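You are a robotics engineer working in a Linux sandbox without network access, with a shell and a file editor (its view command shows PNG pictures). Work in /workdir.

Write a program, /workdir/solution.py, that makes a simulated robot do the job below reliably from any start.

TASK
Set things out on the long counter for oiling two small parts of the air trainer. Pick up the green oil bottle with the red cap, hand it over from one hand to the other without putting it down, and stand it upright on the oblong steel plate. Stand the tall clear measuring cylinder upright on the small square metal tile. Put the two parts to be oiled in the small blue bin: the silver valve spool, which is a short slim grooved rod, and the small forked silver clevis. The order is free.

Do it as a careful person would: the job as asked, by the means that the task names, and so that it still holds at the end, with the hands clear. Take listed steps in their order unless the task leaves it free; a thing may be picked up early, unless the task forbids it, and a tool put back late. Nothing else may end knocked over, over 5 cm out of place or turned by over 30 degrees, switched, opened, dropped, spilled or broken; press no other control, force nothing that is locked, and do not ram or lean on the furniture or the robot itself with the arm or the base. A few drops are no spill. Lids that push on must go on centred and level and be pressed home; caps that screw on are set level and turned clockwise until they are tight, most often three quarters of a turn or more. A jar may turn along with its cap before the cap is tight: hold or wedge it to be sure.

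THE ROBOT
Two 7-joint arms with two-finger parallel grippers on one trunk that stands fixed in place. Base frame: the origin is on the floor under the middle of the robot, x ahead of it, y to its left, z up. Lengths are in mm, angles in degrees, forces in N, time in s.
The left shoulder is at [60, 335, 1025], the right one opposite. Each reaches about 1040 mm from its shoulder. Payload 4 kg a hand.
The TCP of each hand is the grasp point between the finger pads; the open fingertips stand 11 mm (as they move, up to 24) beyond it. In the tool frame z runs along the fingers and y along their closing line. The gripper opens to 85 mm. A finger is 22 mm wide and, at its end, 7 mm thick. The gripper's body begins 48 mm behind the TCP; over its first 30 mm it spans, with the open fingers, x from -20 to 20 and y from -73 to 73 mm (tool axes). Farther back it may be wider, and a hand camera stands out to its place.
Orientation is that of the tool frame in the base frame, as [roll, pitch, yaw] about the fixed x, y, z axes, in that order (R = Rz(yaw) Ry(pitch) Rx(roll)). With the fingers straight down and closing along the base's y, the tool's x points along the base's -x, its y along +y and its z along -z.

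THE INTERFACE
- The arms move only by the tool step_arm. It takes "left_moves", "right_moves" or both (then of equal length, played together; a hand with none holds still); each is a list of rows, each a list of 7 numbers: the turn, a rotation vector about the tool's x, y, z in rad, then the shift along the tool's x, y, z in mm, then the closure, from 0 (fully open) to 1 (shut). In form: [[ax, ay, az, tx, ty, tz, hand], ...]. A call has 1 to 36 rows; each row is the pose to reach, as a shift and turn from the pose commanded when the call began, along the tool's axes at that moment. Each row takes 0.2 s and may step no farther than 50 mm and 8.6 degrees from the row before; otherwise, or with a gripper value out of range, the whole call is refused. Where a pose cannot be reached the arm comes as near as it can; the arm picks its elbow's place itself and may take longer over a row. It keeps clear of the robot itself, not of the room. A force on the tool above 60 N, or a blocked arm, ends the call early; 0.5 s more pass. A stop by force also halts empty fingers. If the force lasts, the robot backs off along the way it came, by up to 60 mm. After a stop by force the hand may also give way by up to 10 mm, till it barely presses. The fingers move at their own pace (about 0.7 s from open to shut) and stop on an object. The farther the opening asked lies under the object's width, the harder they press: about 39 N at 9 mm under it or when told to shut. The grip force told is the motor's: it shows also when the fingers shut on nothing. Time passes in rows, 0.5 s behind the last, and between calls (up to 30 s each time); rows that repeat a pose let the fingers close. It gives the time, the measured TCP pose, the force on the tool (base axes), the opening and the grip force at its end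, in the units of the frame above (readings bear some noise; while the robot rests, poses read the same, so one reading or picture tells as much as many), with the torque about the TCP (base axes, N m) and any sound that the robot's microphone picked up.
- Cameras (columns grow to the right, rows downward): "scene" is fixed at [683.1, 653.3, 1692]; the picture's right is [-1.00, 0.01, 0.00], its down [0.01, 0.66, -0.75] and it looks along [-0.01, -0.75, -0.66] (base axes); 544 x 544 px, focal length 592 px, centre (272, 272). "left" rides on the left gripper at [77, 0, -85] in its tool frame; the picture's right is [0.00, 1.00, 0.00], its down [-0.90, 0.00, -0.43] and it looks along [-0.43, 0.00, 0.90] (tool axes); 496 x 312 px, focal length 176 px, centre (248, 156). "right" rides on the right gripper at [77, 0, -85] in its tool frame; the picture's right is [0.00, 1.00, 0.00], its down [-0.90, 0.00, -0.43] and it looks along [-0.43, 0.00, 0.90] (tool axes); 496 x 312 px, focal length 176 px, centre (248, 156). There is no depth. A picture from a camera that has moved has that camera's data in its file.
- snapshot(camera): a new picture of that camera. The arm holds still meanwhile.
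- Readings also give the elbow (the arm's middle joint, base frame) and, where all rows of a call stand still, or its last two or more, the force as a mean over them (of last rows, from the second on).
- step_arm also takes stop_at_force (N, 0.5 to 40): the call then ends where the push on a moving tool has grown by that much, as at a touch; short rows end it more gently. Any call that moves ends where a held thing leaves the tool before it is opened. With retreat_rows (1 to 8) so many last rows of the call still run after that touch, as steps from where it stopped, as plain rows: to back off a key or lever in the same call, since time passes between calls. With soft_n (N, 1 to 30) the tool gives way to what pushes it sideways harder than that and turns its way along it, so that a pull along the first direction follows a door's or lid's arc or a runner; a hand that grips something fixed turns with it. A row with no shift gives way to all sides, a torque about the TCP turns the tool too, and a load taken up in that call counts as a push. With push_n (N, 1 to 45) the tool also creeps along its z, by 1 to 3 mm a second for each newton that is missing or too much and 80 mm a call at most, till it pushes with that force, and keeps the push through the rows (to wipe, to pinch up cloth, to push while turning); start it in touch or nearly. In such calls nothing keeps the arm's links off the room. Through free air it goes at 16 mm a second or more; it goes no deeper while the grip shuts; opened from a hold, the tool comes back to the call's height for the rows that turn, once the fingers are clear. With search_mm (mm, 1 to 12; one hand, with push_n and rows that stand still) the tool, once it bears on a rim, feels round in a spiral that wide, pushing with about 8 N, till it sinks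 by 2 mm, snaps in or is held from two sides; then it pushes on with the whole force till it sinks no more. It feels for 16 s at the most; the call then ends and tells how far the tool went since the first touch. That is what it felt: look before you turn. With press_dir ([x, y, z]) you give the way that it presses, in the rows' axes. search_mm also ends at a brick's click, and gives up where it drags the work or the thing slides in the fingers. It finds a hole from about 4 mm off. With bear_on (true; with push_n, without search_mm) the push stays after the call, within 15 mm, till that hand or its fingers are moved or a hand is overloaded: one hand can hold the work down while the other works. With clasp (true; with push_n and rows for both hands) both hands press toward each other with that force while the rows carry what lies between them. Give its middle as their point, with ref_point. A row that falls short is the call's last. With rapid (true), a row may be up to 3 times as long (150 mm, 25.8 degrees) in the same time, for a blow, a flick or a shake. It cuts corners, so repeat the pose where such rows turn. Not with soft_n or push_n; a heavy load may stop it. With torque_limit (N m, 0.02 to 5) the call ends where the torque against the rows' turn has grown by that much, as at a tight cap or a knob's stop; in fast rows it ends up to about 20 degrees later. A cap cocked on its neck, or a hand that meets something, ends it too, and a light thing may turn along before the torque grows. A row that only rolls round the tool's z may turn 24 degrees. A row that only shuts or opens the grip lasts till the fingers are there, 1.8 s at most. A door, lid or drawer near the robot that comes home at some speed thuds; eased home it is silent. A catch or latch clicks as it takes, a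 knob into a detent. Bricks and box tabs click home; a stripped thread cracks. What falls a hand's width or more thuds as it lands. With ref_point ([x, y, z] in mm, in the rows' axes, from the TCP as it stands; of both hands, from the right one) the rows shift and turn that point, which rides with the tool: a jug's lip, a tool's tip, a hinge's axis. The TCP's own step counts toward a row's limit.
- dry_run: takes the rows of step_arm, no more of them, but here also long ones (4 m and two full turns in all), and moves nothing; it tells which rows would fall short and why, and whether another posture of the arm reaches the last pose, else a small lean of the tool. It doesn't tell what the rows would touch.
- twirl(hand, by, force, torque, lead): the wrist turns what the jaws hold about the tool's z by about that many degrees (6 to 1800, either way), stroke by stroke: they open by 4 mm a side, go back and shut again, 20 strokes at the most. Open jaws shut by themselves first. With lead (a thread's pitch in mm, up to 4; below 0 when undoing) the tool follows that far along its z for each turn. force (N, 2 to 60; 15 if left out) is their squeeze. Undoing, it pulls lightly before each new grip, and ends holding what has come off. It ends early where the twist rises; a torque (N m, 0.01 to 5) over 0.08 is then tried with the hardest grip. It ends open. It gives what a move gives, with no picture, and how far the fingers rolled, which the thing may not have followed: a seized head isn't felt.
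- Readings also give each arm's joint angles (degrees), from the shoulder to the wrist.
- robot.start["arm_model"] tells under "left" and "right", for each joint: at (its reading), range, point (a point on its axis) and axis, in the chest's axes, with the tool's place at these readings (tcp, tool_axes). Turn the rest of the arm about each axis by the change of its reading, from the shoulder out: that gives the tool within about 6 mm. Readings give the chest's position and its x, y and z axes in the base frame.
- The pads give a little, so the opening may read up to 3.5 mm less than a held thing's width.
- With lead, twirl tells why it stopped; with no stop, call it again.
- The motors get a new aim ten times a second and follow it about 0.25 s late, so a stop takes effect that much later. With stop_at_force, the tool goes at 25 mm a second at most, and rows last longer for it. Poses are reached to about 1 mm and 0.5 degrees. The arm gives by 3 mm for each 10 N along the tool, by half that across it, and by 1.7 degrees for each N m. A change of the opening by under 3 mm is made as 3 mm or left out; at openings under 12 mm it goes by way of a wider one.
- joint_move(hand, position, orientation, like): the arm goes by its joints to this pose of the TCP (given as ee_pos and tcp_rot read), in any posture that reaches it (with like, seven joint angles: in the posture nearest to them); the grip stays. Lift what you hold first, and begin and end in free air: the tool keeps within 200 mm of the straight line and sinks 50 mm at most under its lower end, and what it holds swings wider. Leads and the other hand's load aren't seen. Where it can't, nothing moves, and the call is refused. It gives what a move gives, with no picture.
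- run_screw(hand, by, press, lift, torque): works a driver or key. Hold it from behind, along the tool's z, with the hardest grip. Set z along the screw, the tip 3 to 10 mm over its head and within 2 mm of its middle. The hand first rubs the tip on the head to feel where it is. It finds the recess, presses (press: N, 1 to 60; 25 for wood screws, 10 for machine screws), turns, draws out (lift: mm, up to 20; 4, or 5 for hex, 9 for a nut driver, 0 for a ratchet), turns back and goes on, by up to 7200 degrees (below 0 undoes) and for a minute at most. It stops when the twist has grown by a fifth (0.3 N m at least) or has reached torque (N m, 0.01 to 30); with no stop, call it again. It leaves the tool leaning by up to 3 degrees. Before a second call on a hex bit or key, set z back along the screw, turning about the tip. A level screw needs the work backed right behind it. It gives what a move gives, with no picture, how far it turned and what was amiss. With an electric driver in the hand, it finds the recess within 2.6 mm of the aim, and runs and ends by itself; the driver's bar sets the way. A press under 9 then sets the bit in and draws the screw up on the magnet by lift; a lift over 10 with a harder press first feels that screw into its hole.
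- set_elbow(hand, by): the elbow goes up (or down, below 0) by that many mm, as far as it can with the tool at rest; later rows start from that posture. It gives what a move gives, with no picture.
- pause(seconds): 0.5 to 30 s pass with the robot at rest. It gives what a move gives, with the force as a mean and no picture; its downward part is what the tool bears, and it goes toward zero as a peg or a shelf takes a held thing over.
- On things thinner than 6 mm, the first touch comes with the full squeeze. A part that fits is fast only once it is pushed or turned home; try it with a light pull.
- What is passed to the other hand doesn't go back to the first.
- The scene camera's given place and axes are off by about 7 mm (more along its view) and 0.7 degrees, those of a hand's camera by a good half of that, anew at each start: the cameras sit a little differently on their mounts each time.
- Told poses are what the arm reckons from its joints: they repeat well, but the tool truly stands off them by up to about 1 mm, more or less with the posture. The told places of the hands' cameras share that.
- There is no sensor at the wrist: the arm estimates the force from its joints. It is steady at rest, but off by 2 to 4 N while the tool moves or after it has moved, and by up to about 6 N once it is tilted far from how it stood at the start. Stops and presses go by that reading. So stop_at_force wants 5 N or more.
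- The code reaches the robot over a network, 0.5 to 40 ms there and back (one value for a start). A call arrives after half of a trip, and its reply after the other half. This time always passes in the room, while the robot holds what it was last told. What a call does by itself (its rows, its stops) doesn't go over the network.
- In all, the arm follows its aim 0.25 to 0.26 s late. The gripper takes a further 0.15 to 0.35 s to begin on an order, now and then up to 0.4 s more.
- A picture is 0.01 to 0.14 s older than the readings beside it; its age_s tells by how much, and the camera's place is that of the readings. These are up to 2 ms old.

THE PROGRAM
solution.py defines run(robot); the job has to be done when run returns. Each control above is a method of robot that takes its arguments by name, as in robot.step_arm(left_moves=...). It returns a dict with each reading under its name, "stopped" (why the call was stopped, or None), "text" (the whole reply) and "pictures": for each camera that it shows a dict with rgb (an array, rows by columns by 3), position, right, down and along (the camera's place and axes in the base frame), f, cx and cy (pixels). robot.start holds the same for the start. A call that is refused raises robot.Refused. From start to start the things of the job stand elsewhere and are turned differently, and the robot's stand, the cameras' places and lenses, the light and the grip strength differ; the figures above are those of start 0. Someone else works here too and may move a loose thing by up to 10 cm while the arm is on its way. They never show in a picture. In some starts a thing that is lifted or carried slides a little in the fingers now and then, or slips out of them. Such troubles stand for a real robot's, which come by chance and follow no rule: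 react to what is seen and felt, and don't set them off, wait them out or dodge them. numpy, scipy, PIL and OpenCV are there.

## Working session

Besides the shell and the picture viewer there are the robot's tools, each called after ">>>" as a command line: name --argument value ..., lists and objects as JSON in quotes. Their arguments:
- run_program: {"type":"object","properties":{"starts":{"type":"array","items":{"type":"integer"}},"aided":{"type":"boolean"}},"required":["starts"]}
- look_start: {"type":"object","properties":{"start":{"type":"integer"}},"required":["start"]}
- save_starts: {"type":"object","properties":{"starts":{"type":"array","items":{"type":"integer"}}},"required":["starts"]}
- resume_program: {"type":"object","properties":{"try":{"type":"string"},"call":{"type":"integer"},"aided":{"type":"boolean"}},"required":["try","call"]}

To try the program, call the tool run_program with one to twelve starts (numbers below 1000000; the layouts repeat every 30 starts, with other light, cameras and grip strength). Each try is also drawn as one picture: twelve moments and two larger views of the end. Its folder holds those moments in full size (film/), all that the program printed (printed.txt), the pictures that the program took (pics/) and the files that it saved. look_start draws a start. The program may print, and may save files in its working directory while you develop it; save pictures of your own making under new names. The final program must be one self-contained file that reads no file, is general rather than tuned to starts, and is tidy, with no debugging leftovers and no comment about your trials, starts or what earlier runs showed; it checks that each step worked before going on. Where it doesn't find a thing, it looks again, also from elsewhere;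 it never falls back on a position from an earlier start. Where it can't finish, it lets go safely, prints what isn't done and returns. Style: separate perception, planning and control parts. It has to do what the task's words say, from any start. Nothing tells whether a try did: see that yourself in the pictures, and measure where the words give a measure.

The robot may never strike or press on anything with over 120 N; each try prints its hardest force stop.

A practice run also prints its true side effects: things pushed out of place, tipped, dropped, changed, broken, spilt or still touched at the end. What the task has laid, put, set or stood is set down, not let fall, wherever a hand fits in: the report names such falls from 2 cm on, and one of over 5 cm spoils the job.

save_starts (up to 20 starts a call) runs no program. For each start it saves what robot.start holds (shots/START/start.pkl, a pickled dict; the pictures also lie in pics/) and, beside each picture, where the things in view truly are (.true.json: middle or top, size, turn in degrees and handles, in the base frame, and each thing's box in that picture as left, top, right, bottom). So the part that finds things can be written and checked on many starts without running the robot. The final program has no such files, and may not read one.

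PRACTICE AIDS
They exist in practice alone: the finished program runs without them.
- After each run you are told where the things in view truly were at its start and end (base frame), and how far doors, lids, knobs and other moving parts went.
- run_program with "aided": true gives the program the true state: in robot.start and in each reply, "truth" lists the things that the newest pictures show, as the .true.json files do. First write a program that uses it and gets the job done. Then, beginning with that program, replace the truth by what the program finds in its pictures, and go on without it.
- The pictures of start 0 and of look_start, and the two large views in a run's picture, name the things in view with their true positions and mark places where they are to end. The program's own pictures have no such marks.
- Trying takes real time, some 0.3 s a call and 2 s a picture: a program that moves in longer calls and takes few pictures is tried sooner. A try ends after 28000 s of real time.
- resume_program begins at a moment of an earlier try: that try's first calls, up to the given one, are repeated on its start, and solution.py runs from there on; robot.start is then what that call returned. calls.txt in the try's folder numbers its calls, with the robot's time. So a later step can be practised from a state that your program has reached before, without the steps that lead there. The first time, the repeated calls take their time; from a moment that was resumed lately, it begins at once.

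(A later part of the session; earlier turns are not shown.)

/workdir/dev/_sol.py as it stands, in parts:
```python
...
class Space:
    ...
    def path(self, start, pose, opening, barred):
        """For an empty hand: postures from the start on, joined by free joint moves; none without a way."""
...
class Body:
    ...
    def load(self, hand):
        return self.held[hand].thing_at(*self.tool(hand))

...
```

>>> run_program --starts '[219,220,221,222,223,224,225,226,227,228,229]' --aided false

```text
start 219: the program ran to its end; ended at 358 s after 283 calls; force stops 0; side effects: none; picture: runs/034_start219/film.png
truly, at the start (base frame, mm): air tool oil can middle [633.0, -407.0, 985.0], turned 45.0 degrees; steel slide plate middle [897.0, -154.0, 906.0], turned 149.0 degrees; measuring cylinder middle [503.0, -158.0, 985.0], turned 126.0 degrees; polished metal tile middle [636.0, -3.0, 904.0], turned -132.0 degrees; valve spool middle [707.0, 320.0, 983.0], turned -90.0 degrees; bin blue top [572.0, 153.0, 903.0], turned -96.0 degrees; rod clevis middle [540.0, -27.0, 910.0], turned 20.0 degrees; parts bin middle [572.0, 153.0, 925.0], turned -96.0 degrees; power supply box middle [703.0, 320.0, 937.0], turned -98.0 degrees
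truly, at the end (base frame, mm): air tool oil can middle [895.0, -154.0, 997.0], turned -17.0 degrees; steel slide plate middle [897.0, -154.0, 906.0], turned 149.0 degrees; measuring cylinder middle [636.0, -3.0, 994.0], turned 144.0 degrees; polished metal tile middle [636.0, -3.0, 904.0], turned -132.0 degrees; valve spool middle [569.0, 126.0, 911.0], turned -5.0 degrees; bin blue top [572.0, 153.0, 903.0], turned -96.0 degrees; rod clevis middle [576.0, 165.0, 913.0], turned 39.0 degrees; counter reset button middle [703.0, 470.0, 1108.0], slid to -0.0 (shut 0.0, open 5.0); relay box stop button middle [703.0, 525.0, 1108.0], slid to -0.0 (shut 0.0, open 5.0); relay box start button middle [703.0, 580.0, 1108.0], slid to -0.0 (shut 0.0, open 5.0); parts bin middle [572.0, 153.0, 925.0], turned -96.0 degrees
truly, parts that move: counter reset button slides from 0 (shut) to 5 (open) mm: -0 at the start, -0 to -0 on the way, -0 at the end; relay box stop button slides from 0 (shut) to 5 (open) mm: -0 at the start, -0 to -0 on the way, -0 at the end; relay box start button slides from 0 (shut) to 5 (open) mm: -0 at the start, -0 to -0 on the way, -0 at the end; fourth cupboard left door turns from 0 (shut) to 100 (open) degrees: 0 at the start, 0 to 0 on the way, 0 at the end

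start 220: the program ran to its end; ended at 329 s after 306 calls; force stops 0; side effects: none; picture: runs/034_start220/film.png
truly, at the start (base frame, mm): air tool oil can middle [794.0, -535.0, 985.0], turned -152.0 degrees; steel slide plate middle [833.0, -169.0, 906.0], turned 12.0 degrees; measuring cylinder middle [552.0, -162.0, 985.0], turned 170.0 degrees; polished metal tile middle [696.0, -79.0, 904.0], turned -93.0 degrees; valve spool middle [880.0, 270.0, 983.0], turned -90.0 degrees; bin blue top [584.0, 86.0, 903.0], turned 157.0 degrees; rod clevis middle [707.0, -318.0, 910.0], turned -28.0 degrees; parts bin middle [584.0, 86.0, 925.0], turned 157.0 degrees
truly, at the end (base frame, mm): air tool oil can middle [833.0, -169.0, 997.0], turned -91.0 degrees; steel slide plate middle [833.0, -169.0, 906.0], turned 12.0 degrees; measuring cylinder middle [696.0, -79.0, 994.0], turned -178.0 degrees; polished metal tile middle [696.0, -79.0, 904.0], turned -93.0 degrees; valve spool middle [584.0, 83.0, 911.0], turned -66.0 degrees; bin blue top [584.0, 86.0, 903.0], turned 157.0 degrees; rod clevis middle [603.0, 93.0, 913.0], turned -67.0 degrees; relay box stop button middle [703.0, 475.0, 1108.0], slid to -0.0 (shut 0.0, open 5.0); relay box start button middle [703.0, 530.0, 1108.0], slid to -0.0 (shut 0.0, open 5.0)
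truly, parts that move: counter reset button slides from 0 (shut) to 5 (open) mm: -0 at the start, -0 to -0 on the way, -0 at the end; relay box stop button slides from 0 (shut) to 5 (open) mm: -0 at the start, -0 to -0 on the way, -0 at the end; relay box start button slides from 0 (shut) to 5 (open) mm: -0 at the start, -0 to -0 on the way, -0 at the end; relay box power switch turns from 0 (shut) to 90 (open) degrees: 0 at the start, 0 to 0 on the way, 0 at the end

start 221: the program ran to its end; ended at 335 s after 316 calls; force stops 0; side effects: none; picture: runs/034_start221/film.png
truly, at the start (base frame, mm): air tool oil can middle [698.0, -484.0, 985.0], turned 2.0 degrees; steel slide plate middle [888.0, 63.0, 906.0], turned 82.0 degrees; measuring cylinder middle [524.0, -334.0, 985.0], turned -85.0 degrees; polished metal tile middle [789.0, -173.0, 904.0], turned -141.0 degrees; valve spool middle [930.0, 320.0, 983.0], turned -90.0 degrees; bin blue top [662.0, 215.0, 903.0], turned -145.0 degrees; rod clevis middle [640.0, -135.0, 910.0], turned -47.0 degrees; parts bin middle [662.0, 215.0, 925.0], turned -145.0 degrees
truly, at the end (base frame, mm): air tool oil can middle [887.0, 62.0, 997.0], turned 72.0 degrees; steel slide plate middle [888.0, 63.0, 906.0], turned 82.0 degrees; measuring cylinder middle [786.0, -170.0, 994.0], turned -76.0 degrees; polished metal tile middle [789.0, -173.0, 904.0], turned -141.0 degrees; valve spool middle [642.0, 201.0, 911.0], turned -55.0 degrees; bin blue top [662.0, 216.0, 903.0], turned -145.0 degrees; rod clevis middle [675.0, 219.0, 913.0], turned -10.0 degrees
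truly, parts that move: counter reset button slides from 0 (shut) to 5 (open) mm: -0 at the start, -0 to -0 on the way, -0 at the end
Planning anew: the load has slid too far in the left hand.

start 222: the program ran to its end; ended at 324 s after 314 calls; force stops 0; side effects: none; picture: runs/034_start222/film.png
truly, at the start (base frame, mm): air tool oil can middle [489.0, -401.0, 985.0], turned -20.0 degrees; steel slide plate middle [835.0, -37.0, 906.0], turned 141.0 degrees; measuring cylinder middle [508.0, -97.0, 985.0], turned -42.0 degrees; polished metal tile middle [681.0, 25.0, 904.0], turned 70.0 degrees; valve spool middle [780.0, 208.0, 983.0], turned -90.0 degrees; bin blue top [480.0, 157.0, 903.0], turned -37.0 degrees; rod clevis middle [660.0, -239.0, 910.0], turned -73.0 degrees; parts bin middle [480.0, 157.0, 925.0], turned -37.0 degrees; power supply box middle [776.0, 208.0, 937.0], turned -98.0 degrees
truly, at the end (base frame, mm): air tool oil can middle [835.0, -38.0, 997.0], turned -83.0 degrees; steel slide plate middle [835.0, -37.0, 906.0], turned 141.0 degrees; measuring cylinder middle [681.0, 24.0, 994.0], turned -50.0 degrees; polished metal tile middle [681.0, 25.0, 904.0], turned 70.0 degrees; valve spool middle [461.0, 129.0, 911.0], turned -37.0 degrees; bin blue top [481.0, 156.0, 903.0], turned -37.0 degrees; rod clevis middle [487.0, 172.0, 913.0], turned -82.0 degrees; counter reset button middle [703.0, 470.0, 1108.0], slid to -0.0 (shut 0.0, open 5.0); relay box stop button middle [703.0, 525.0, 1108.0], slid to -0.0 (shut 0.0, open 5.0); parts bin middle [481.0, 156.0, 925.0], turned -37.0 degrees; relay box start button middle [703.0, 580.0, 1108.0], slid to -0.0 (shut 0.0, open 5.0)
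truly, parts that move: counter reset button slides from 0 (shut) to 5 (open) mm: -0 at the start, -0 to -0 on the way, -0 at the end; relay box stop button slides from 0 (shut) to 5 (open) mm: -0 at the start, -0 to -0 on the way, -0 at the end; relay box start button slides from 0 (shut) to 5 (open) mm: -0 at the start, -0 to -0 on the way, -0 at the end; air motor lever turns from -28 (shut) to 28 (open) degrees: 0 at the start, 0 to 0 on the way, 0 at the end; fourth cupboard left door turns from 0 (shut) to 100 (open) degrees: 0 at the start, 0 to 0 on the way, 0 at the end

start 223: the program ran to its end; ended at 405 s after 329 calls; force stops 0; side effects: none; picture: runs/034_start223/film.png
truly, at the start (base frame, mm): air tool oil can middle [643.0, -292.0, 985.0], turned -6.0 degrees; steel slide plate middle [746.0, -81.0, 906.0], turned -19.0 degrees; measuring cylinder middle [556.0, -356.0, 985.0], turned 174.0 degrees; polished metal tile middle [843.0, 55.0, 904.0], turned 162.0 degrees; valve spool middle [905.0, 320.0, 983.0], turned -90.0 degrees; bin blue top [456.0, 120.0, 903.0], turned 0.0 degrees; rod clevis middle [465.0, -18.0, 910.0], turned -83.0 degrees; parts bin middle [456.0, 120.0, 925.0], turned 0.0 degrees
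truly, at the end (base frame, mm): air tool oil can middle [745.0, -81.0, 997.0], turned -151.0 degrees; steel slide plate middle [746.0, -81.0, 906.0], turned -19.0 degrees; measuring cylinder middle [842.0, 56.0, 994.0], turned 179.0 degrees; polished metal tile middle [843.0, 55.0, 904.0], turned 162.0 degrees; valve spool middle [456.0, 160.0, 911.0], turned -1.0 degrees; bin blue top [456.0, 120.0, 903.0], turned 0.0 degrees; rod clevis middle [457.0, 103.0, 913.0], turned -46.0 degrees; counter reset button middle [703.0, 470.0, 1108.0], slid to -0.0 (shut 0.0, open 5.0); relay box stop button middle [703.0, 525.0, 1108.0], slid to -0.0 (shut 0.0, open 5.0); relay box start button middle [703.0, 580.0, 1108.0], slid to -0.0 (shut 0.0, open 5.0); parts bin middle [456.0, 120.0, 925.0], turned 0.0 degrees
truly, parts that move: counter reset button slides from 0 (shut) to 5 (open) mm: -0 at the start, -0 to -0 on the way, -0 at the end; relay box stop button slides from 0 (shut) to 5 (open) mm: -0 at the start, -0 to -0 on the way, -0 at the end; relay box start button slides from 0 (shut) to 5 (open) mm: -0 at the start, -0 to -0 on the way, -0 at the end; drop weight latch handle turns from 0 (shut) to 90 (open) degrees: 0 at the start, 0 to 0 on the way, 0 at the end; fourth cupboard left door turns from 0 (shut) to 100 (open) degrees: 0 at the start, 0 to 0 on the way, 0 at the end; relay box power switch turns from 0 (shut) to 90 (open) degrees: 0 at the start, 0 to 0 on the way, 0 at the end

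start 224: the program ran to its end; ended at 498 s after 381 calls; force stops 0; side effects: none; picture: runs/034_start224/film.png
truly, at the start (base frame, mm): air tool oil can middle [460.0, -188.0, 985.0], turned 24.0 degrees; steel slide plate middle [866.0, -238.0, 906.0], turned 68.0 degrees; measuring cylinder middle [680.0, -330.0, 985.0], turned -35.0 degrees; polished metal tile middle [834.0, 30.0, 904.0], turned 13.0 degrees; valve spool middle [728.0, 320.0, 983.0], turned -90.0 degrees; bin blue top [660.0, 150.0, 903.0], turned -28.0 degrees; rod clevis middle [518.0, 106.0, 910.0], turned 81.0 degrees; parts bin middle [660.0, 150.0, 925.0], turned -28.0 degrees
truly, at the end (base frame, mm): air tool oil can middle [863.0, -238.0, 997.0], turned -25.0 degrees; steel slide plate middle [866.0, -238.0, 906.0], turned 68.0 degrees; measuring cylinder middle [834.0, 30.0, 994.0], turned -29.0 degrees; polished metal tile middle [834.0, 30.0, 904.0], turned 13.0 degrees; valve spool middle [660.0, 147.0, 911.0], turned -72.0 degrees; bin blue top [660.0, 150.0, 903.0], turned -28.0 degrees; rod clevis middle [686.0, 157.0, 913.0], turned 107.0 degrees; counter reset button middle [703.0, 470.0, 1108.0], slid to -0.0 (shut 0.0, open 5.0); relay box stop button middle [703.0, 525.0, 1108.0], slid to -0.0 (shut 0.0, open 5.0); relay box start button middle [703.0, 580.0, 1108.0], slid to -0.0 (shut 0.0, open 5.0)
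truly, parts that move: counter reset button slides from 0 (shut) to 5 (open) mm: -0 at the start, -0 to -0 on the way, -0 at the end; relay box stop button slides from 0 (shut) to 5 (open) mm: -0 at the start, -0 to -0 on the way, -0 at the end; relay box start button slides from 0 (shut) to 5 (open) mm: -0 at the start, -0 to -0 on the way, -0 at the end; fourth cupboard left door turns from 0 (shut) to 100 (open) degrees: 0 at the start, 0 to 0 on the way, 0 at the end
Planning anew: the clevis isn't where it was.
Planning anew: the left hand has no hold of the spool.

start 225: the program ran to its end; ended at 373 s after 302 calls; force stops 0; side effects: none; picture: runs/034_start225/film.png
truly, at the start (base frame, mm): air tool oil can middle [659.0, -400.0, 985.0], turned -89.0 degrees; steel slide plate middle [855.0, -279.0, 906.0], turned 134.0 degrees; measuring cylinder middle [696.0, -232.0, 985.0], turned -45.0 degrees; polished metal tile middle [537.0, 51.0, 904.0], turned 13.0 degrees; valve spool middle [780.0, 191.0, 983.0], turned -90.0 degrees; bin blue top [775.0, 25.0, 903.0], turned 27.0 degrees; rod clevis middle [543.0, -206.0, 910.0], turned 133.0 degrees; power supply box middle [776.0, 191.0, 937.0], turned -98.0 degrees; parts bin middle [775.0, 25.0, 925.0], turned 27.0 degrees
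truly, at the end (base frame, mm): air tool oil can middle [855.0, -278.0, 997.0], turned -124.0 degrees; steel slide plate middle [855.0, -279.0, 906.0], turned 134.0 degrees; measuring cylinder middle [537.0, 50.0, 994.0], turned -44.0 degrees; polished metal tile middle [537.0, 51.0, 904.0], turned 13.0 degrees; valve spool middle [752.0, 14.0, 911.0], turned -62.0 degrees; bin blue top [775.0, 25.0, 903.0], turned 27.0 degrees; rod clevis middle [793.0, 33.0, 913.0], turned 114.0 degrees; relay box stop button middle [703.0, 475.0, 1108.0], slid to -0.0 (shut 0.0, open 5.0); relay box start button middle [703.0, 530.0, 1108.0], slid to -0.0 (shut 0.0, open 5.0); relay box power switch middle [709.0, 610.0, 1148.0], turned to 0.0 degrees (shut 0.0, open 90.0)
truly, parts that move: counter reset button slides from 0 (shut) to 5 (open) mm: -0 at the start, -0 to -0 on the way, -0 at the end; relay box stop button slides from 0 (shut) to 5 (open) mm: -0 at the start, -0 to -0 on the way, -0 at the end; relay box start button slides from 0 (shut) to 5 (open) mm: -0 at the start, -0 to -0 on the way, -0 at the end; relay box power switch turns from 0 (shut) to 90 (open) degrees: 0 at the start, 0 to 0 on the way, 0 at the end; fourth cupboard right door turns from 0 (shut) to 100 (open) degrees: 0 at the start, 0 to 0 on the way, 0 at the end

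start 226: the program ran to its end; ended at 365 s after 323 calls; force stops 0; side effects: none; picture: runs/034_start226/film.png
truly, at the start (base frame, mm): air tool oil can middle [456.0, -273.0, 985.0], turned 18.0 degrees; steel slide plate middle [888.0, -71.0, 906.0], turned -132.0 degrees; measuring cylinder middle [628.0, -194.0, 985.0], turned 55.0 degrees; polished metal tile middle [512.0, 59.0, 904.0], turned -62.0 degrees; valve spool middle [780.0, 324.0, 983.0], turned -90.0 degrees; bin blue top [577.0, 267.0, 903.0], turned -163.0 degrees; rod clevis middle [688.0, 81.0, 910.0], turned 107.0 degrees; parts bin middle [577.0, 267.0, 925.0], turned -163.0 degrees
truly, at the end (base frame, mm): air tool oil can middle [881.0, -79.0, 997.0], turned -59.0 degrees; steel slide plate middle [888.0, -71.0, 906.0], turned -132.0 degrees; measuring cylinder middle [512.0, 59.0, 994.0], turned 29.0 degrees; polished metal tile middle [512.0, 59.0, 904.0], turned -62.0 degrees; valve spool middle [570.0, 292.0, 911.0], turned -163.0 degrees; bin blue top [577.0, 267.0, 903.0], turned -163.0 degrees; rod clevis middle [587.0, 252.0, 913.0], turned 152.0 degrees; counter reset button middle [703.0, 520.0, 1108.0], slid to -0.0 (shut 0.0, open 5.0); parts bin middle [577.0, 267.0, 925.0], turned -163.0 degrees; relay box stop button middle [703.0, 575.0, 1108.0], slid to -0.0 (shut 0.0, open 5.0); relay box start button middle [703.0, 630.0, 1108.0], slid to -0.0 (shut 0.0, open 5.0)
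truly, parts that move: counter reset button slides from 0 (shut) to 5 (open) mm: -0 at the start, -0 to -0 on the way, -0 at the end; relay box stop button slides from 0 (shut) to 5 (open) mm: -0 at the start, -0 to -0 on the way, -0 at the end; relay box start button slides from 0 (shut) to 5 (open) mm: -0 at the start, -0 to -0 on the way, -0 at the end; air motor lever turns from -28 (shut) to 28 (open) degrees: 0 at the start, 0 to 0 on the way, 0 at the end; fourth cupboard left door turns from 0 (shut) to 100 (open) degrees: 0 at the start, 0 to 0 on the way, 0 at the end; relay box power switch turns from 0 (shut) to 90 (open) degrees: 0 at the start, 0 to 0 on the way, 0 at the end

start 227: the program ran to its end; ended at 314 s after 275 calls; force stops 0; side effects: none; picture: runs/034_start227/film.png
truly, at the start (base frame, mm): air tool oil can middle [878.0, -279.0, 985.0], turned -65.0 degrees; steel slide plate middle [894.0, 74.0, 906.0], turned 151.0 degrees; measuring cylinder middle [639.0, -152.0, 985.0], turned 99.0 degrees; polished metal tile middle [665.0, -61.0, 904.0], turned -68.0 degrees; valve spool middle [820.0, 370.0, 983.0], turned -90.0 degrees; bin blue top [461.0, 68.0, 903.0], turned 75.0 degrees; rod clevis middle [647.0, 65.0, 910.0], turned -88.0 degrees; parts bin middle [461.0, 68.0, 925.0], turned 75.0 degrees
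truly, at the end (base frame, mm): air tool oil can middle [894.0, 74.0, 997.0], turned 24.0 degrees; steel slide plate middle [894.0, 74.0, 906.0], turned 151.0 degrees; measuring cylinder middle [666.0, -61.0, 994.0], turned 96.0 degrees; polished metal tile middle [665.0, -61.0, 904.0], turned -68.0 degrees; valve spool middle [469.0, 93.0, 911.0], turned -14.0 degrees; bin blue top [461.0, 68.0, 903.0], turned 75.0 degrees; rod clevis middle [462.0, 51.0, 913.0], turned -60.0 degrees; counter reset button middle [703.0, 520.0, 1108.0], slid to -0.0 (shut 0.0, open 5.0); relay box stop button middle [703.0, 575.0, 1108.0], slid to -0.0 (shut 0.0, open 5.0); relay box start button middle [703.0, 630.0, 1108.0], slid to -0.0 (shut 0.0, open 5.0)
truly, parts that move: counter reset button slides from 0 (shut) to 5 (open) mm: -0 at the start, -0 to -0 on the way, -0 at the end; relay box stop button slides from 0 (shut) to 5 (open) mm: -0 at the start, -0 to -0 on the way, -0 at the end; relay box start button slides from 0 (shut) to 5 (open) mm: -0 at the start, -0 to -0 on the way, -0 at the end; shock absorber rod slides from 0 (shut) to 23 (open) mm: -0 at the start, -0 to -0 on the way, -0 at the end

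start 228: the program ran to its end; ended at 637 s after 448 calls; force stops 0; side effects: none; picture: runs/034_start228/film.png
truly, at the start (base frame, mm): air tool oil can middle [738.0, -332.0, 985.0], turned 131.0 degrees; steel slide plate middle [649.0, -72.0, 906.0], turned 49.0 degrees; measuring cylinder middle [564.0, -379.0, 985.0], turned -175.0 degrees; polished metal tile middle [800.0, -47.0, 904.0], turned 161.0 degrees; valve spool middle [701.0, 270.0, 983.0], turned -90.0 degrees; bin blue top [577.0, 103.0, 903.0], turned 42.0 degrees; rod clevis middle [564.0, -189.0, 910.0], turned 107.0 degrees; parts bin middle [577.0, 103.0, 925.0], turned 42.0 degrees
truly, at the end (base frame, mm): air tool oil can middle [650.0, -71.0, 997.0], turned -65.0 degrees; steel slide plate middle [649.0, -72.0, 906.0], turned 49.0 degrees; measuring cylinder middle [801.0, -47.0, 994.0], turned -170.0 degrees; polished metal tile middle [800.0, -47.0, 904.0], turned 161.0 degrees; valve spool middle [592.0, 100.0, 911.0], turned -93.0 degrees; bin blue top [577.0, 103.0, 903.0], turned 42.0 degrees; rod clevis middle [568.0, 90.0, 913.0], turned 85.0 degrees; counter reset button middle [703.0, 420.0, 1108.0], slid to -0.0 (shut 0.0, open 5.0); relay box stop button middle [703.0, 475.0, 1108.0], slid to -0.0 (shut 0.0, open 5.0); relay box start button middle [703.0, 530.0, 1108.0], slid to -0.0 (shut 0.0, open 5.0); relay box power switch middle [709.0, 610.0, 1148.0], turned to 0.0 degrees (shut 0.0, open 90.0)
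truly, parts that move: counter reset button slides from 0 (shut) to 5 (open) mm: -0 at the start, -0 to -0 on the way, -0 at the end; relay box stop button slides from 0 (shut) to 5 (open) mm: -0 at the start, -0 to -0 on the way, -0 at the end; relay box start button slides from 0 (shut) to 5 (open) mm: -0 at the start, -0 to -0 on the way, -0 at the end; relay box power switch turns from 0 (shut) to 90 (open) degrees: 0 at the start, 0 to 0 on the way, 0 at the end; fourth cupboard right door turns from 0 (shut) to 100 (open) degrees: 0 at the start, 0 to 0 on the way, 0 at the end; fourth cupboard left door turns from 0 (shut) to 100 (open) degrees: 0 at the start, 0 to 0 on the way, 0 at the end
Planning anew: the right hand has no hold of the bottle.
Trying again: the left hand falls short with the bottle.
Trying again: the left hand has no free way for the bottle.
Planning anew: the left hand has no free way for the bottle.
Trying again: the left hand has no free way for the bottle.
Trying again: the left hand has no free way for the bottle.

start 229: the program ran to its end; ended at 372 s after 318 calls; force stops 0; side effects: none; picture: runs/034_start229/film.png
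truly, at the start (base frame, mm): air tool oil can middle [475.0, -435.0, 985.0], turned -52.0 degrees; steel slide plate middle [739.0, -118.0, 906.0], turned -175.0 degrees; measuring cylinder middle [710.0, -371.0, 985.0], turned -71.0 degrees; polished metal tile middle [750.0, 71.0, 904.0], turned -46.0 degrees; valve spool middle [780.0, 268.0, 983.0], turned -90.0 degrees; bin blue top [554.0, -71.0, 903.0], turned -86.0 degrees; rod clevis middle [581.0, -305.0, 910.0], turned 169.0 degrees; parts bin middle [554.0, -71.0, 925.0], turned -86.0 degrees; power supply box middle [776.0, 268.0, 937.0], turned -98.0 degrees; counter reset button middle [703.0, 470.0, 1108.0], slid to -0.0 (shut 0.0, open 5.0)
truly, at the end (base frame, mm): air tool oil can middle [740.0, -118.0, 997.0], turned -41.0 degrees; steel slide plate middle [739.0, -118.0, 906.0], turned -175.0 degrees; measuring cylinder middle [748.0, 70.0, 994.0], turned -67.0 degrees; polished metal tile middle [750.0, 71.0, 904.0], turned -46.0 degrees; valve spool middle [553.0, -49.0, 911.0], turned -176.0 degrees; bin blue top [554.0, -71.0, 903.0], turned -86.0 degrees; rod clevis middle [559.0, -89.0, 913.0], turned 138.0 degrees; counter reset button middle [703.0, 470.0, 1108.0], slid to -0.0 (shut 0.0, open 5.0); relay box stop button middle [703.0, 525.0, 1108.0], slid to -0.0 (shut 0.0, open 5.0); relay box start button middle [703.0, 580.0, 1108.0], slid to -0.0 (shut 0.0, open 5.0)
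truly, parts that move: counter reset button slides from 0 (shut) to 5 (open) mm: -0 at the start, -0 to -0 on the way, -0 at the end; relay box stop button slides from 0 (shut) to 5 (open) mm: -0 at the start, -0 to -0 on the way, -0 at the end; relay box start button slides from 0 (shut) to 5 (open) mm: -0 at the start, -0 to -0 on the way, -0 at the end; shock absorber rod slides from 0 (shut) to 23 (open) mm: -0 at the start, -0 to -0 on the way, -0 at the end; fourth cupboard right door turns from 0 (shut) to 100 (open) degrees: 0 at the start, 0 to 0 on the way, 0 at the end; relay box power switch turns from 0 (shut) to 90 (open) degrees: 0 at the start, 0 to 0 on the way, 0 at the end; air trainer valve lever turns from -28 (shut) to 28 (open) degrees: -28 at the start, -28 to -28 on the way, -28 at the end
```

View /workdir/runs/034_start228/film.png

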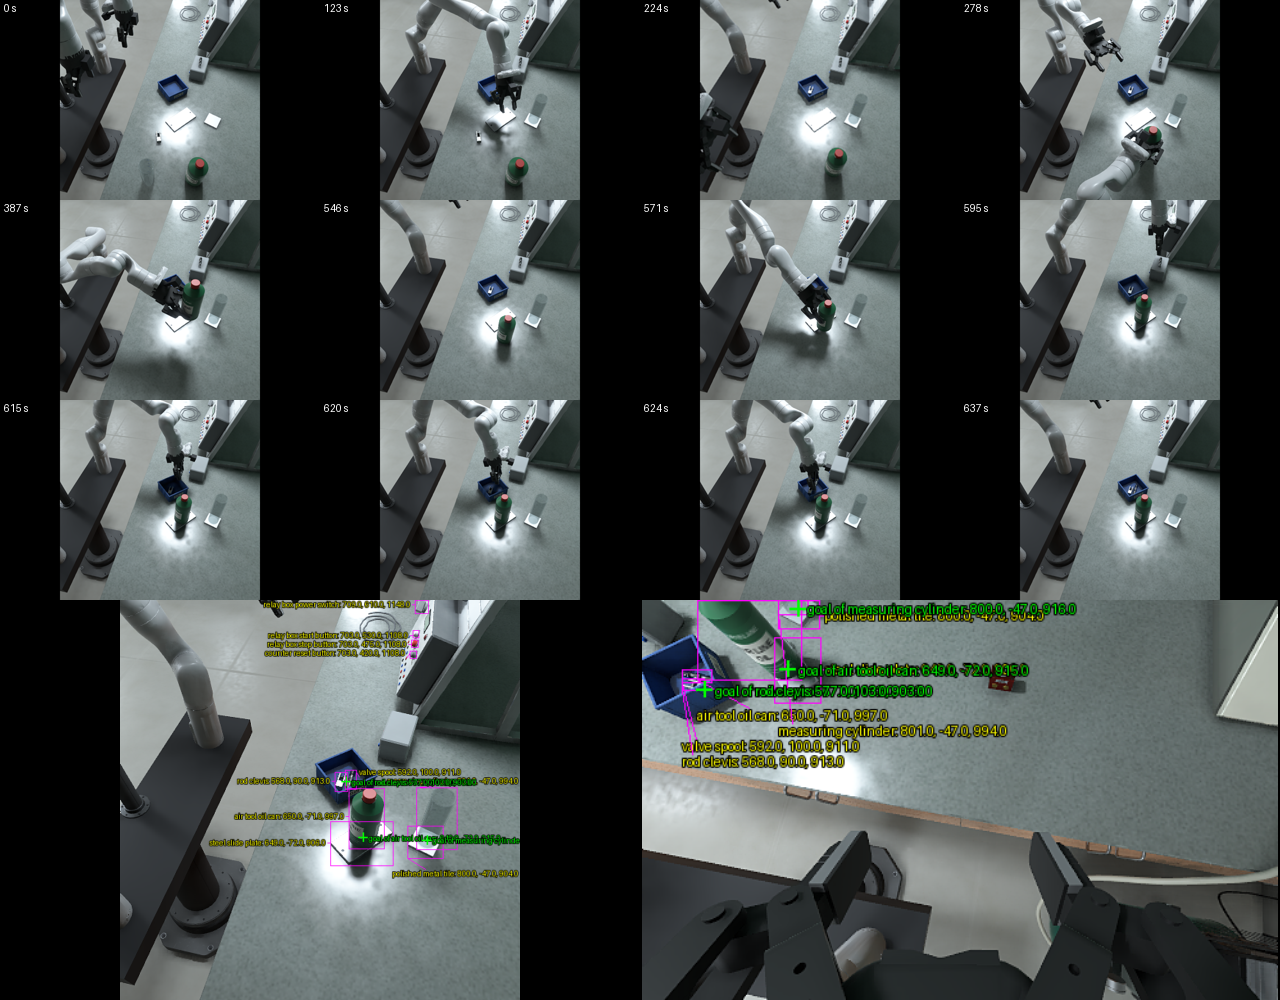

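```bash
cd /workdir/dev; cat > tcps.py <<'E'
import sys,glob,json,os,numpy as np
r='/workdir/runs/'+sys.argv[1]
def tcp(p):
    c=json.load(open(p)); R,D,A=(np.array(c[k]) for k in('right','down','along'))
    x=-0.90*D-0.43*A; z=-0.43*D+0.90*A
    return [int(v) for v in (*(np.array(c['position'])-77*x+85*z),np.degrees(np.arctan2(z[1],z[0])),np.degrees(np.arcsin(-z[2]/np.linalg.norm(z))))]
for f in sorted(glob.glob(r+'/pics/*_scene.json')):
    n=int(os.path.basename(f).split('_')[0]); l,rr=f'{r}/pics/{n+1:03d}_left.json',f'{r}/pics/{n+2:03d}_right.json'
    if os.path.exists(l) and os.path.exists(rr): print(n,tcp(l),tcp(rr))
E
python3 tcps.py 034_start228
```

```text
25 [405, 246, 1212, -25, 48] [350, -500, 1230, 10, 54]
29 [581, 42, 1166, -33, 42] [350, -500, 1230, 10, 54]
33 [569, -214, 1083, -47, 35] [350, -500, 1230, 10, 54]
37 [519, -317, 1039, -54, 32] [350, -500, 1230, 10, 54]
41 [542, -351, 1013, -54, 31] [350, -500, 1230, 10, 54]
49 [561, -375, 1022, -54, 32] [350, -500, 1230, 10, 54]
53 [595, -327, 1045, -54, 32] [350, -500, 1230, 10, 54]
57 [650, -249, 1044, -52, 32] [350, -500, 1230, 10, 54]
61 [704, -175, 1045, -51, 32] [350, -500, 1230, 10, 54]
65 [752, -107, 1044, -50, 31] [350, -500, 1230, 10, 54]
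69 [777, -71, 1045, -49, 32] [350, -500, 1230, 10, 54]
73 [797, -43, 1043, -49, 31] [350, -500, 1230, 10, 54]
81 [751, 11, 1048, -49, 32] [350, -500, 1230, 10, 54]
87 [719, -27, 998, -55, 46] [350, -500, 1230, 10, 54]
91 [670, -83, 1033, -61, 53] [350, -500, 1230, 10, 54]
95 [553, -153, 1009, -72, 70] [350, -500, 1230, 10, 54]
99 [557, -170, 960, -73, 70] [350, -500, 1230, 10, 54]
106 [561, -181, 942, -73, 70] [350, -500, 1230, 10, 54]
110 [530, -63, 981, -82, 69] [350, -500, 1230, 10, 54]
114 [541, 11, 981, -86, 70] [350, -500, 1230, 10, 54]
118 [544, 21, 980, -89, 70] [350, -500, 1230, 10, 54]
122 [547, 33, 981, -88, 70] [350, -500, 1230, 10, 54]
126 [551, 43, 980, -88, 69] [350, -500, 1230, 10, 54]
130 [554, 53, 981, -91, 70] [350, -500, 1230, 10, 54]
134 [556, 65, 980, -91, 69] [350, -500, 1230, 10, 54]
138 [561, 74, 982, -92, 69] [350, -500, 1230, 10, 54]
142 [563, 85, 980, -93, 70] [350, -500, 1230, 10, 54]
146 [567, 95, 982, -93, 69] [350, -500, 1230, 10, 54]
153 [567, 96, 1007, -93, 70] [350, -500, 1230, 10, 54]
158 [359, 380, 1229, -15, 55] [424, -403, 1181, -4, 36]
162 [359, 380, 1229, -15, 55] [622, -356, 1126, -7, 26]
166 [359, 380, 1229, -15, 55] [664, -302, 1020, -22, 22]
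170 [359, 380, 1229, -15, 55] [707, -320, 1001, -22, 21]
177 [359, 380, 1229, -15, 55] [737, -332, 1018, -22, 21]
181 [359, 380, 1229, -15, 55] [734, -324, 1066, -15, 21]
187 [359, 380, 1229, -15, 55] [722, -291, 1202, 16, 21]
213 [359, 380, 1229, -15, 54] [423, -394, 1178, -3, 36]
217 [359, 380, 1229, -15, 54] [623, -330, 1119, -6, 26]
221 [359, 380, 1229, -15, 54] [656, -271, 1020, -19, 22]
225 [359, 380, 1229, -15, 54] [700, -287, 1001, -20, 21]
232 [359, 380, 1229, -14, 54] [731, -298, 1015, -19, 22]
236 [359, 379, 1229, -15, 54] [726, -291, 1062, -8, 21]
240 [359, 380, 1229, -15, 54] [717, -273, 1061, 17, 22]
244 [359, 380, 1229, -14, 54] [705, -253, 1060, 49, 21]
248 [359, 380, 1229, -14, 54] [698, -242, 1061, 64, 22]
252 [514, 279, 1187, -12, 43] [698, -243, 1061, 64, 22]
256 [501, -27, 1196, -38, 21] [697, -243, 1061, 64, 22]
260 [669, -153, 1137, -56, 13] [698, -242, 1061, 64, 22]
264 [673, -163, 1016, -71, 22] [698, -242, 1061, 64, 22]
268 [687, -208, 997, -71, 22] [698, -242, 1061, 64, 22]
276 [699, -238, 984, -71, 22] [663, -313, 1094, 65, 22]
281 [699, -238, 984, -71, 22] [349, -500, 1230, 10, 54]
285 [698, -238, 1079, -71, 21] [350, -500, 1229, 10, 54]
289 [696, -229, 1135, -64, 21] [350, -500, 1229, 10, 54]
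293 [683, -188, 1137, -32, 22] [350, -500, 1229, 10, 54]
297 [675, -161, 1136, -10, 21] [350, -500, 1229, 10, 54]
301 [675, -162, 1135, -10, 21] [350, -500, 1229, 10, 54]
304 [675, -162, 1135, -10, 21] [350, -500, 1229, 10, 54]
307 [675, -162, 1135, -10, 21] [350, -500, 1229, 10, 54]
310 [675, -162, 1135, -10, 21] [350, -500, 1229, 10, 54]
313 [675, -162, 1135, -10, 21] [350, -500, 1229, 10, 54]
322 [597, -147, 970, -10, 22] [350, -500, 1229, 10, 54]
348 [639, 144, 1239, -32, 26] [349, -500, 1230, 10, 55]
352 [661, -57, 1123, -29, 27] [349, -500, 1230, 10, 55]
356 [610, -133, 1033, -23, 32] [349, -500, 1230, 10, 55]
360 [650, -149, 1005, -23, 31] [350, -500, 1230, 10, 55]
367 [676, -161, 1015, -23, 32] [350, -500, 1230, 10, 55]
371 [665, -127, 1038, -27, 31] [350, -500, 1230, 10, 55]
375 [655, -93, 1037, -31, 32] [350, -500, 1230, 10, 55]
379 [647, -70, 1038, -34, 31] [350, -500, 1230, 10, 55]
386 [589, -30, 1044, -33, 32] [350, -500, 1230, 10, 55]
390 [596, 54, 1061, -33, 49] [350, -500, 1230, 10, 55]
394 [667, 147, 1065, -26, 65] [350, -500, 1230, 10, 55]
398 [683, 271, 1078, 0, 79] [350, -500, 1230, 10, 55]
402 [693, 270, 1029, 0, 80] [350, -500, 1230, 10, 55]
409 [698, 271, 1009, 1, 79] [350, -500, 1230, 10, 55]
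413 [609, 208, 971, -2, 77] [350, -500, 1230, 10, 55]
417 [607, 197, 971, -1, 77] [350, -500, 1230, 10, 55]
421 [605, 186, 972, -1, 77] [350, -500, 1230, 10, 55]
425 [604, 175, 971, -1, 76] [350, -500, 1230, 10, 55]
429 [601, 165, 972, -2, 76] [350, -500, 1230, 10, 55]
433 [599, 154, 971, -2, 76] [350, -500, 1230, 10, 55]
437 [597, 144, 971, -3, 75] [350, -500, 1230, 10, 55]
441 [594, 133, 971, -3, 75] [350, -500, 1230, 10, 55]
445 [592, 122, 972, -1, 75] [350, -500, 1230, 10, 55]
449 [588, 101, 971, -3, 75] [350, -500, 1230, 10, 55]
455 [588, 101, 1003, -4, 74] [350, -500, 1230, 10, 55]
459 [359, 380, 1230, -15, 55] [350, -500, 1230, 10, 55]
```

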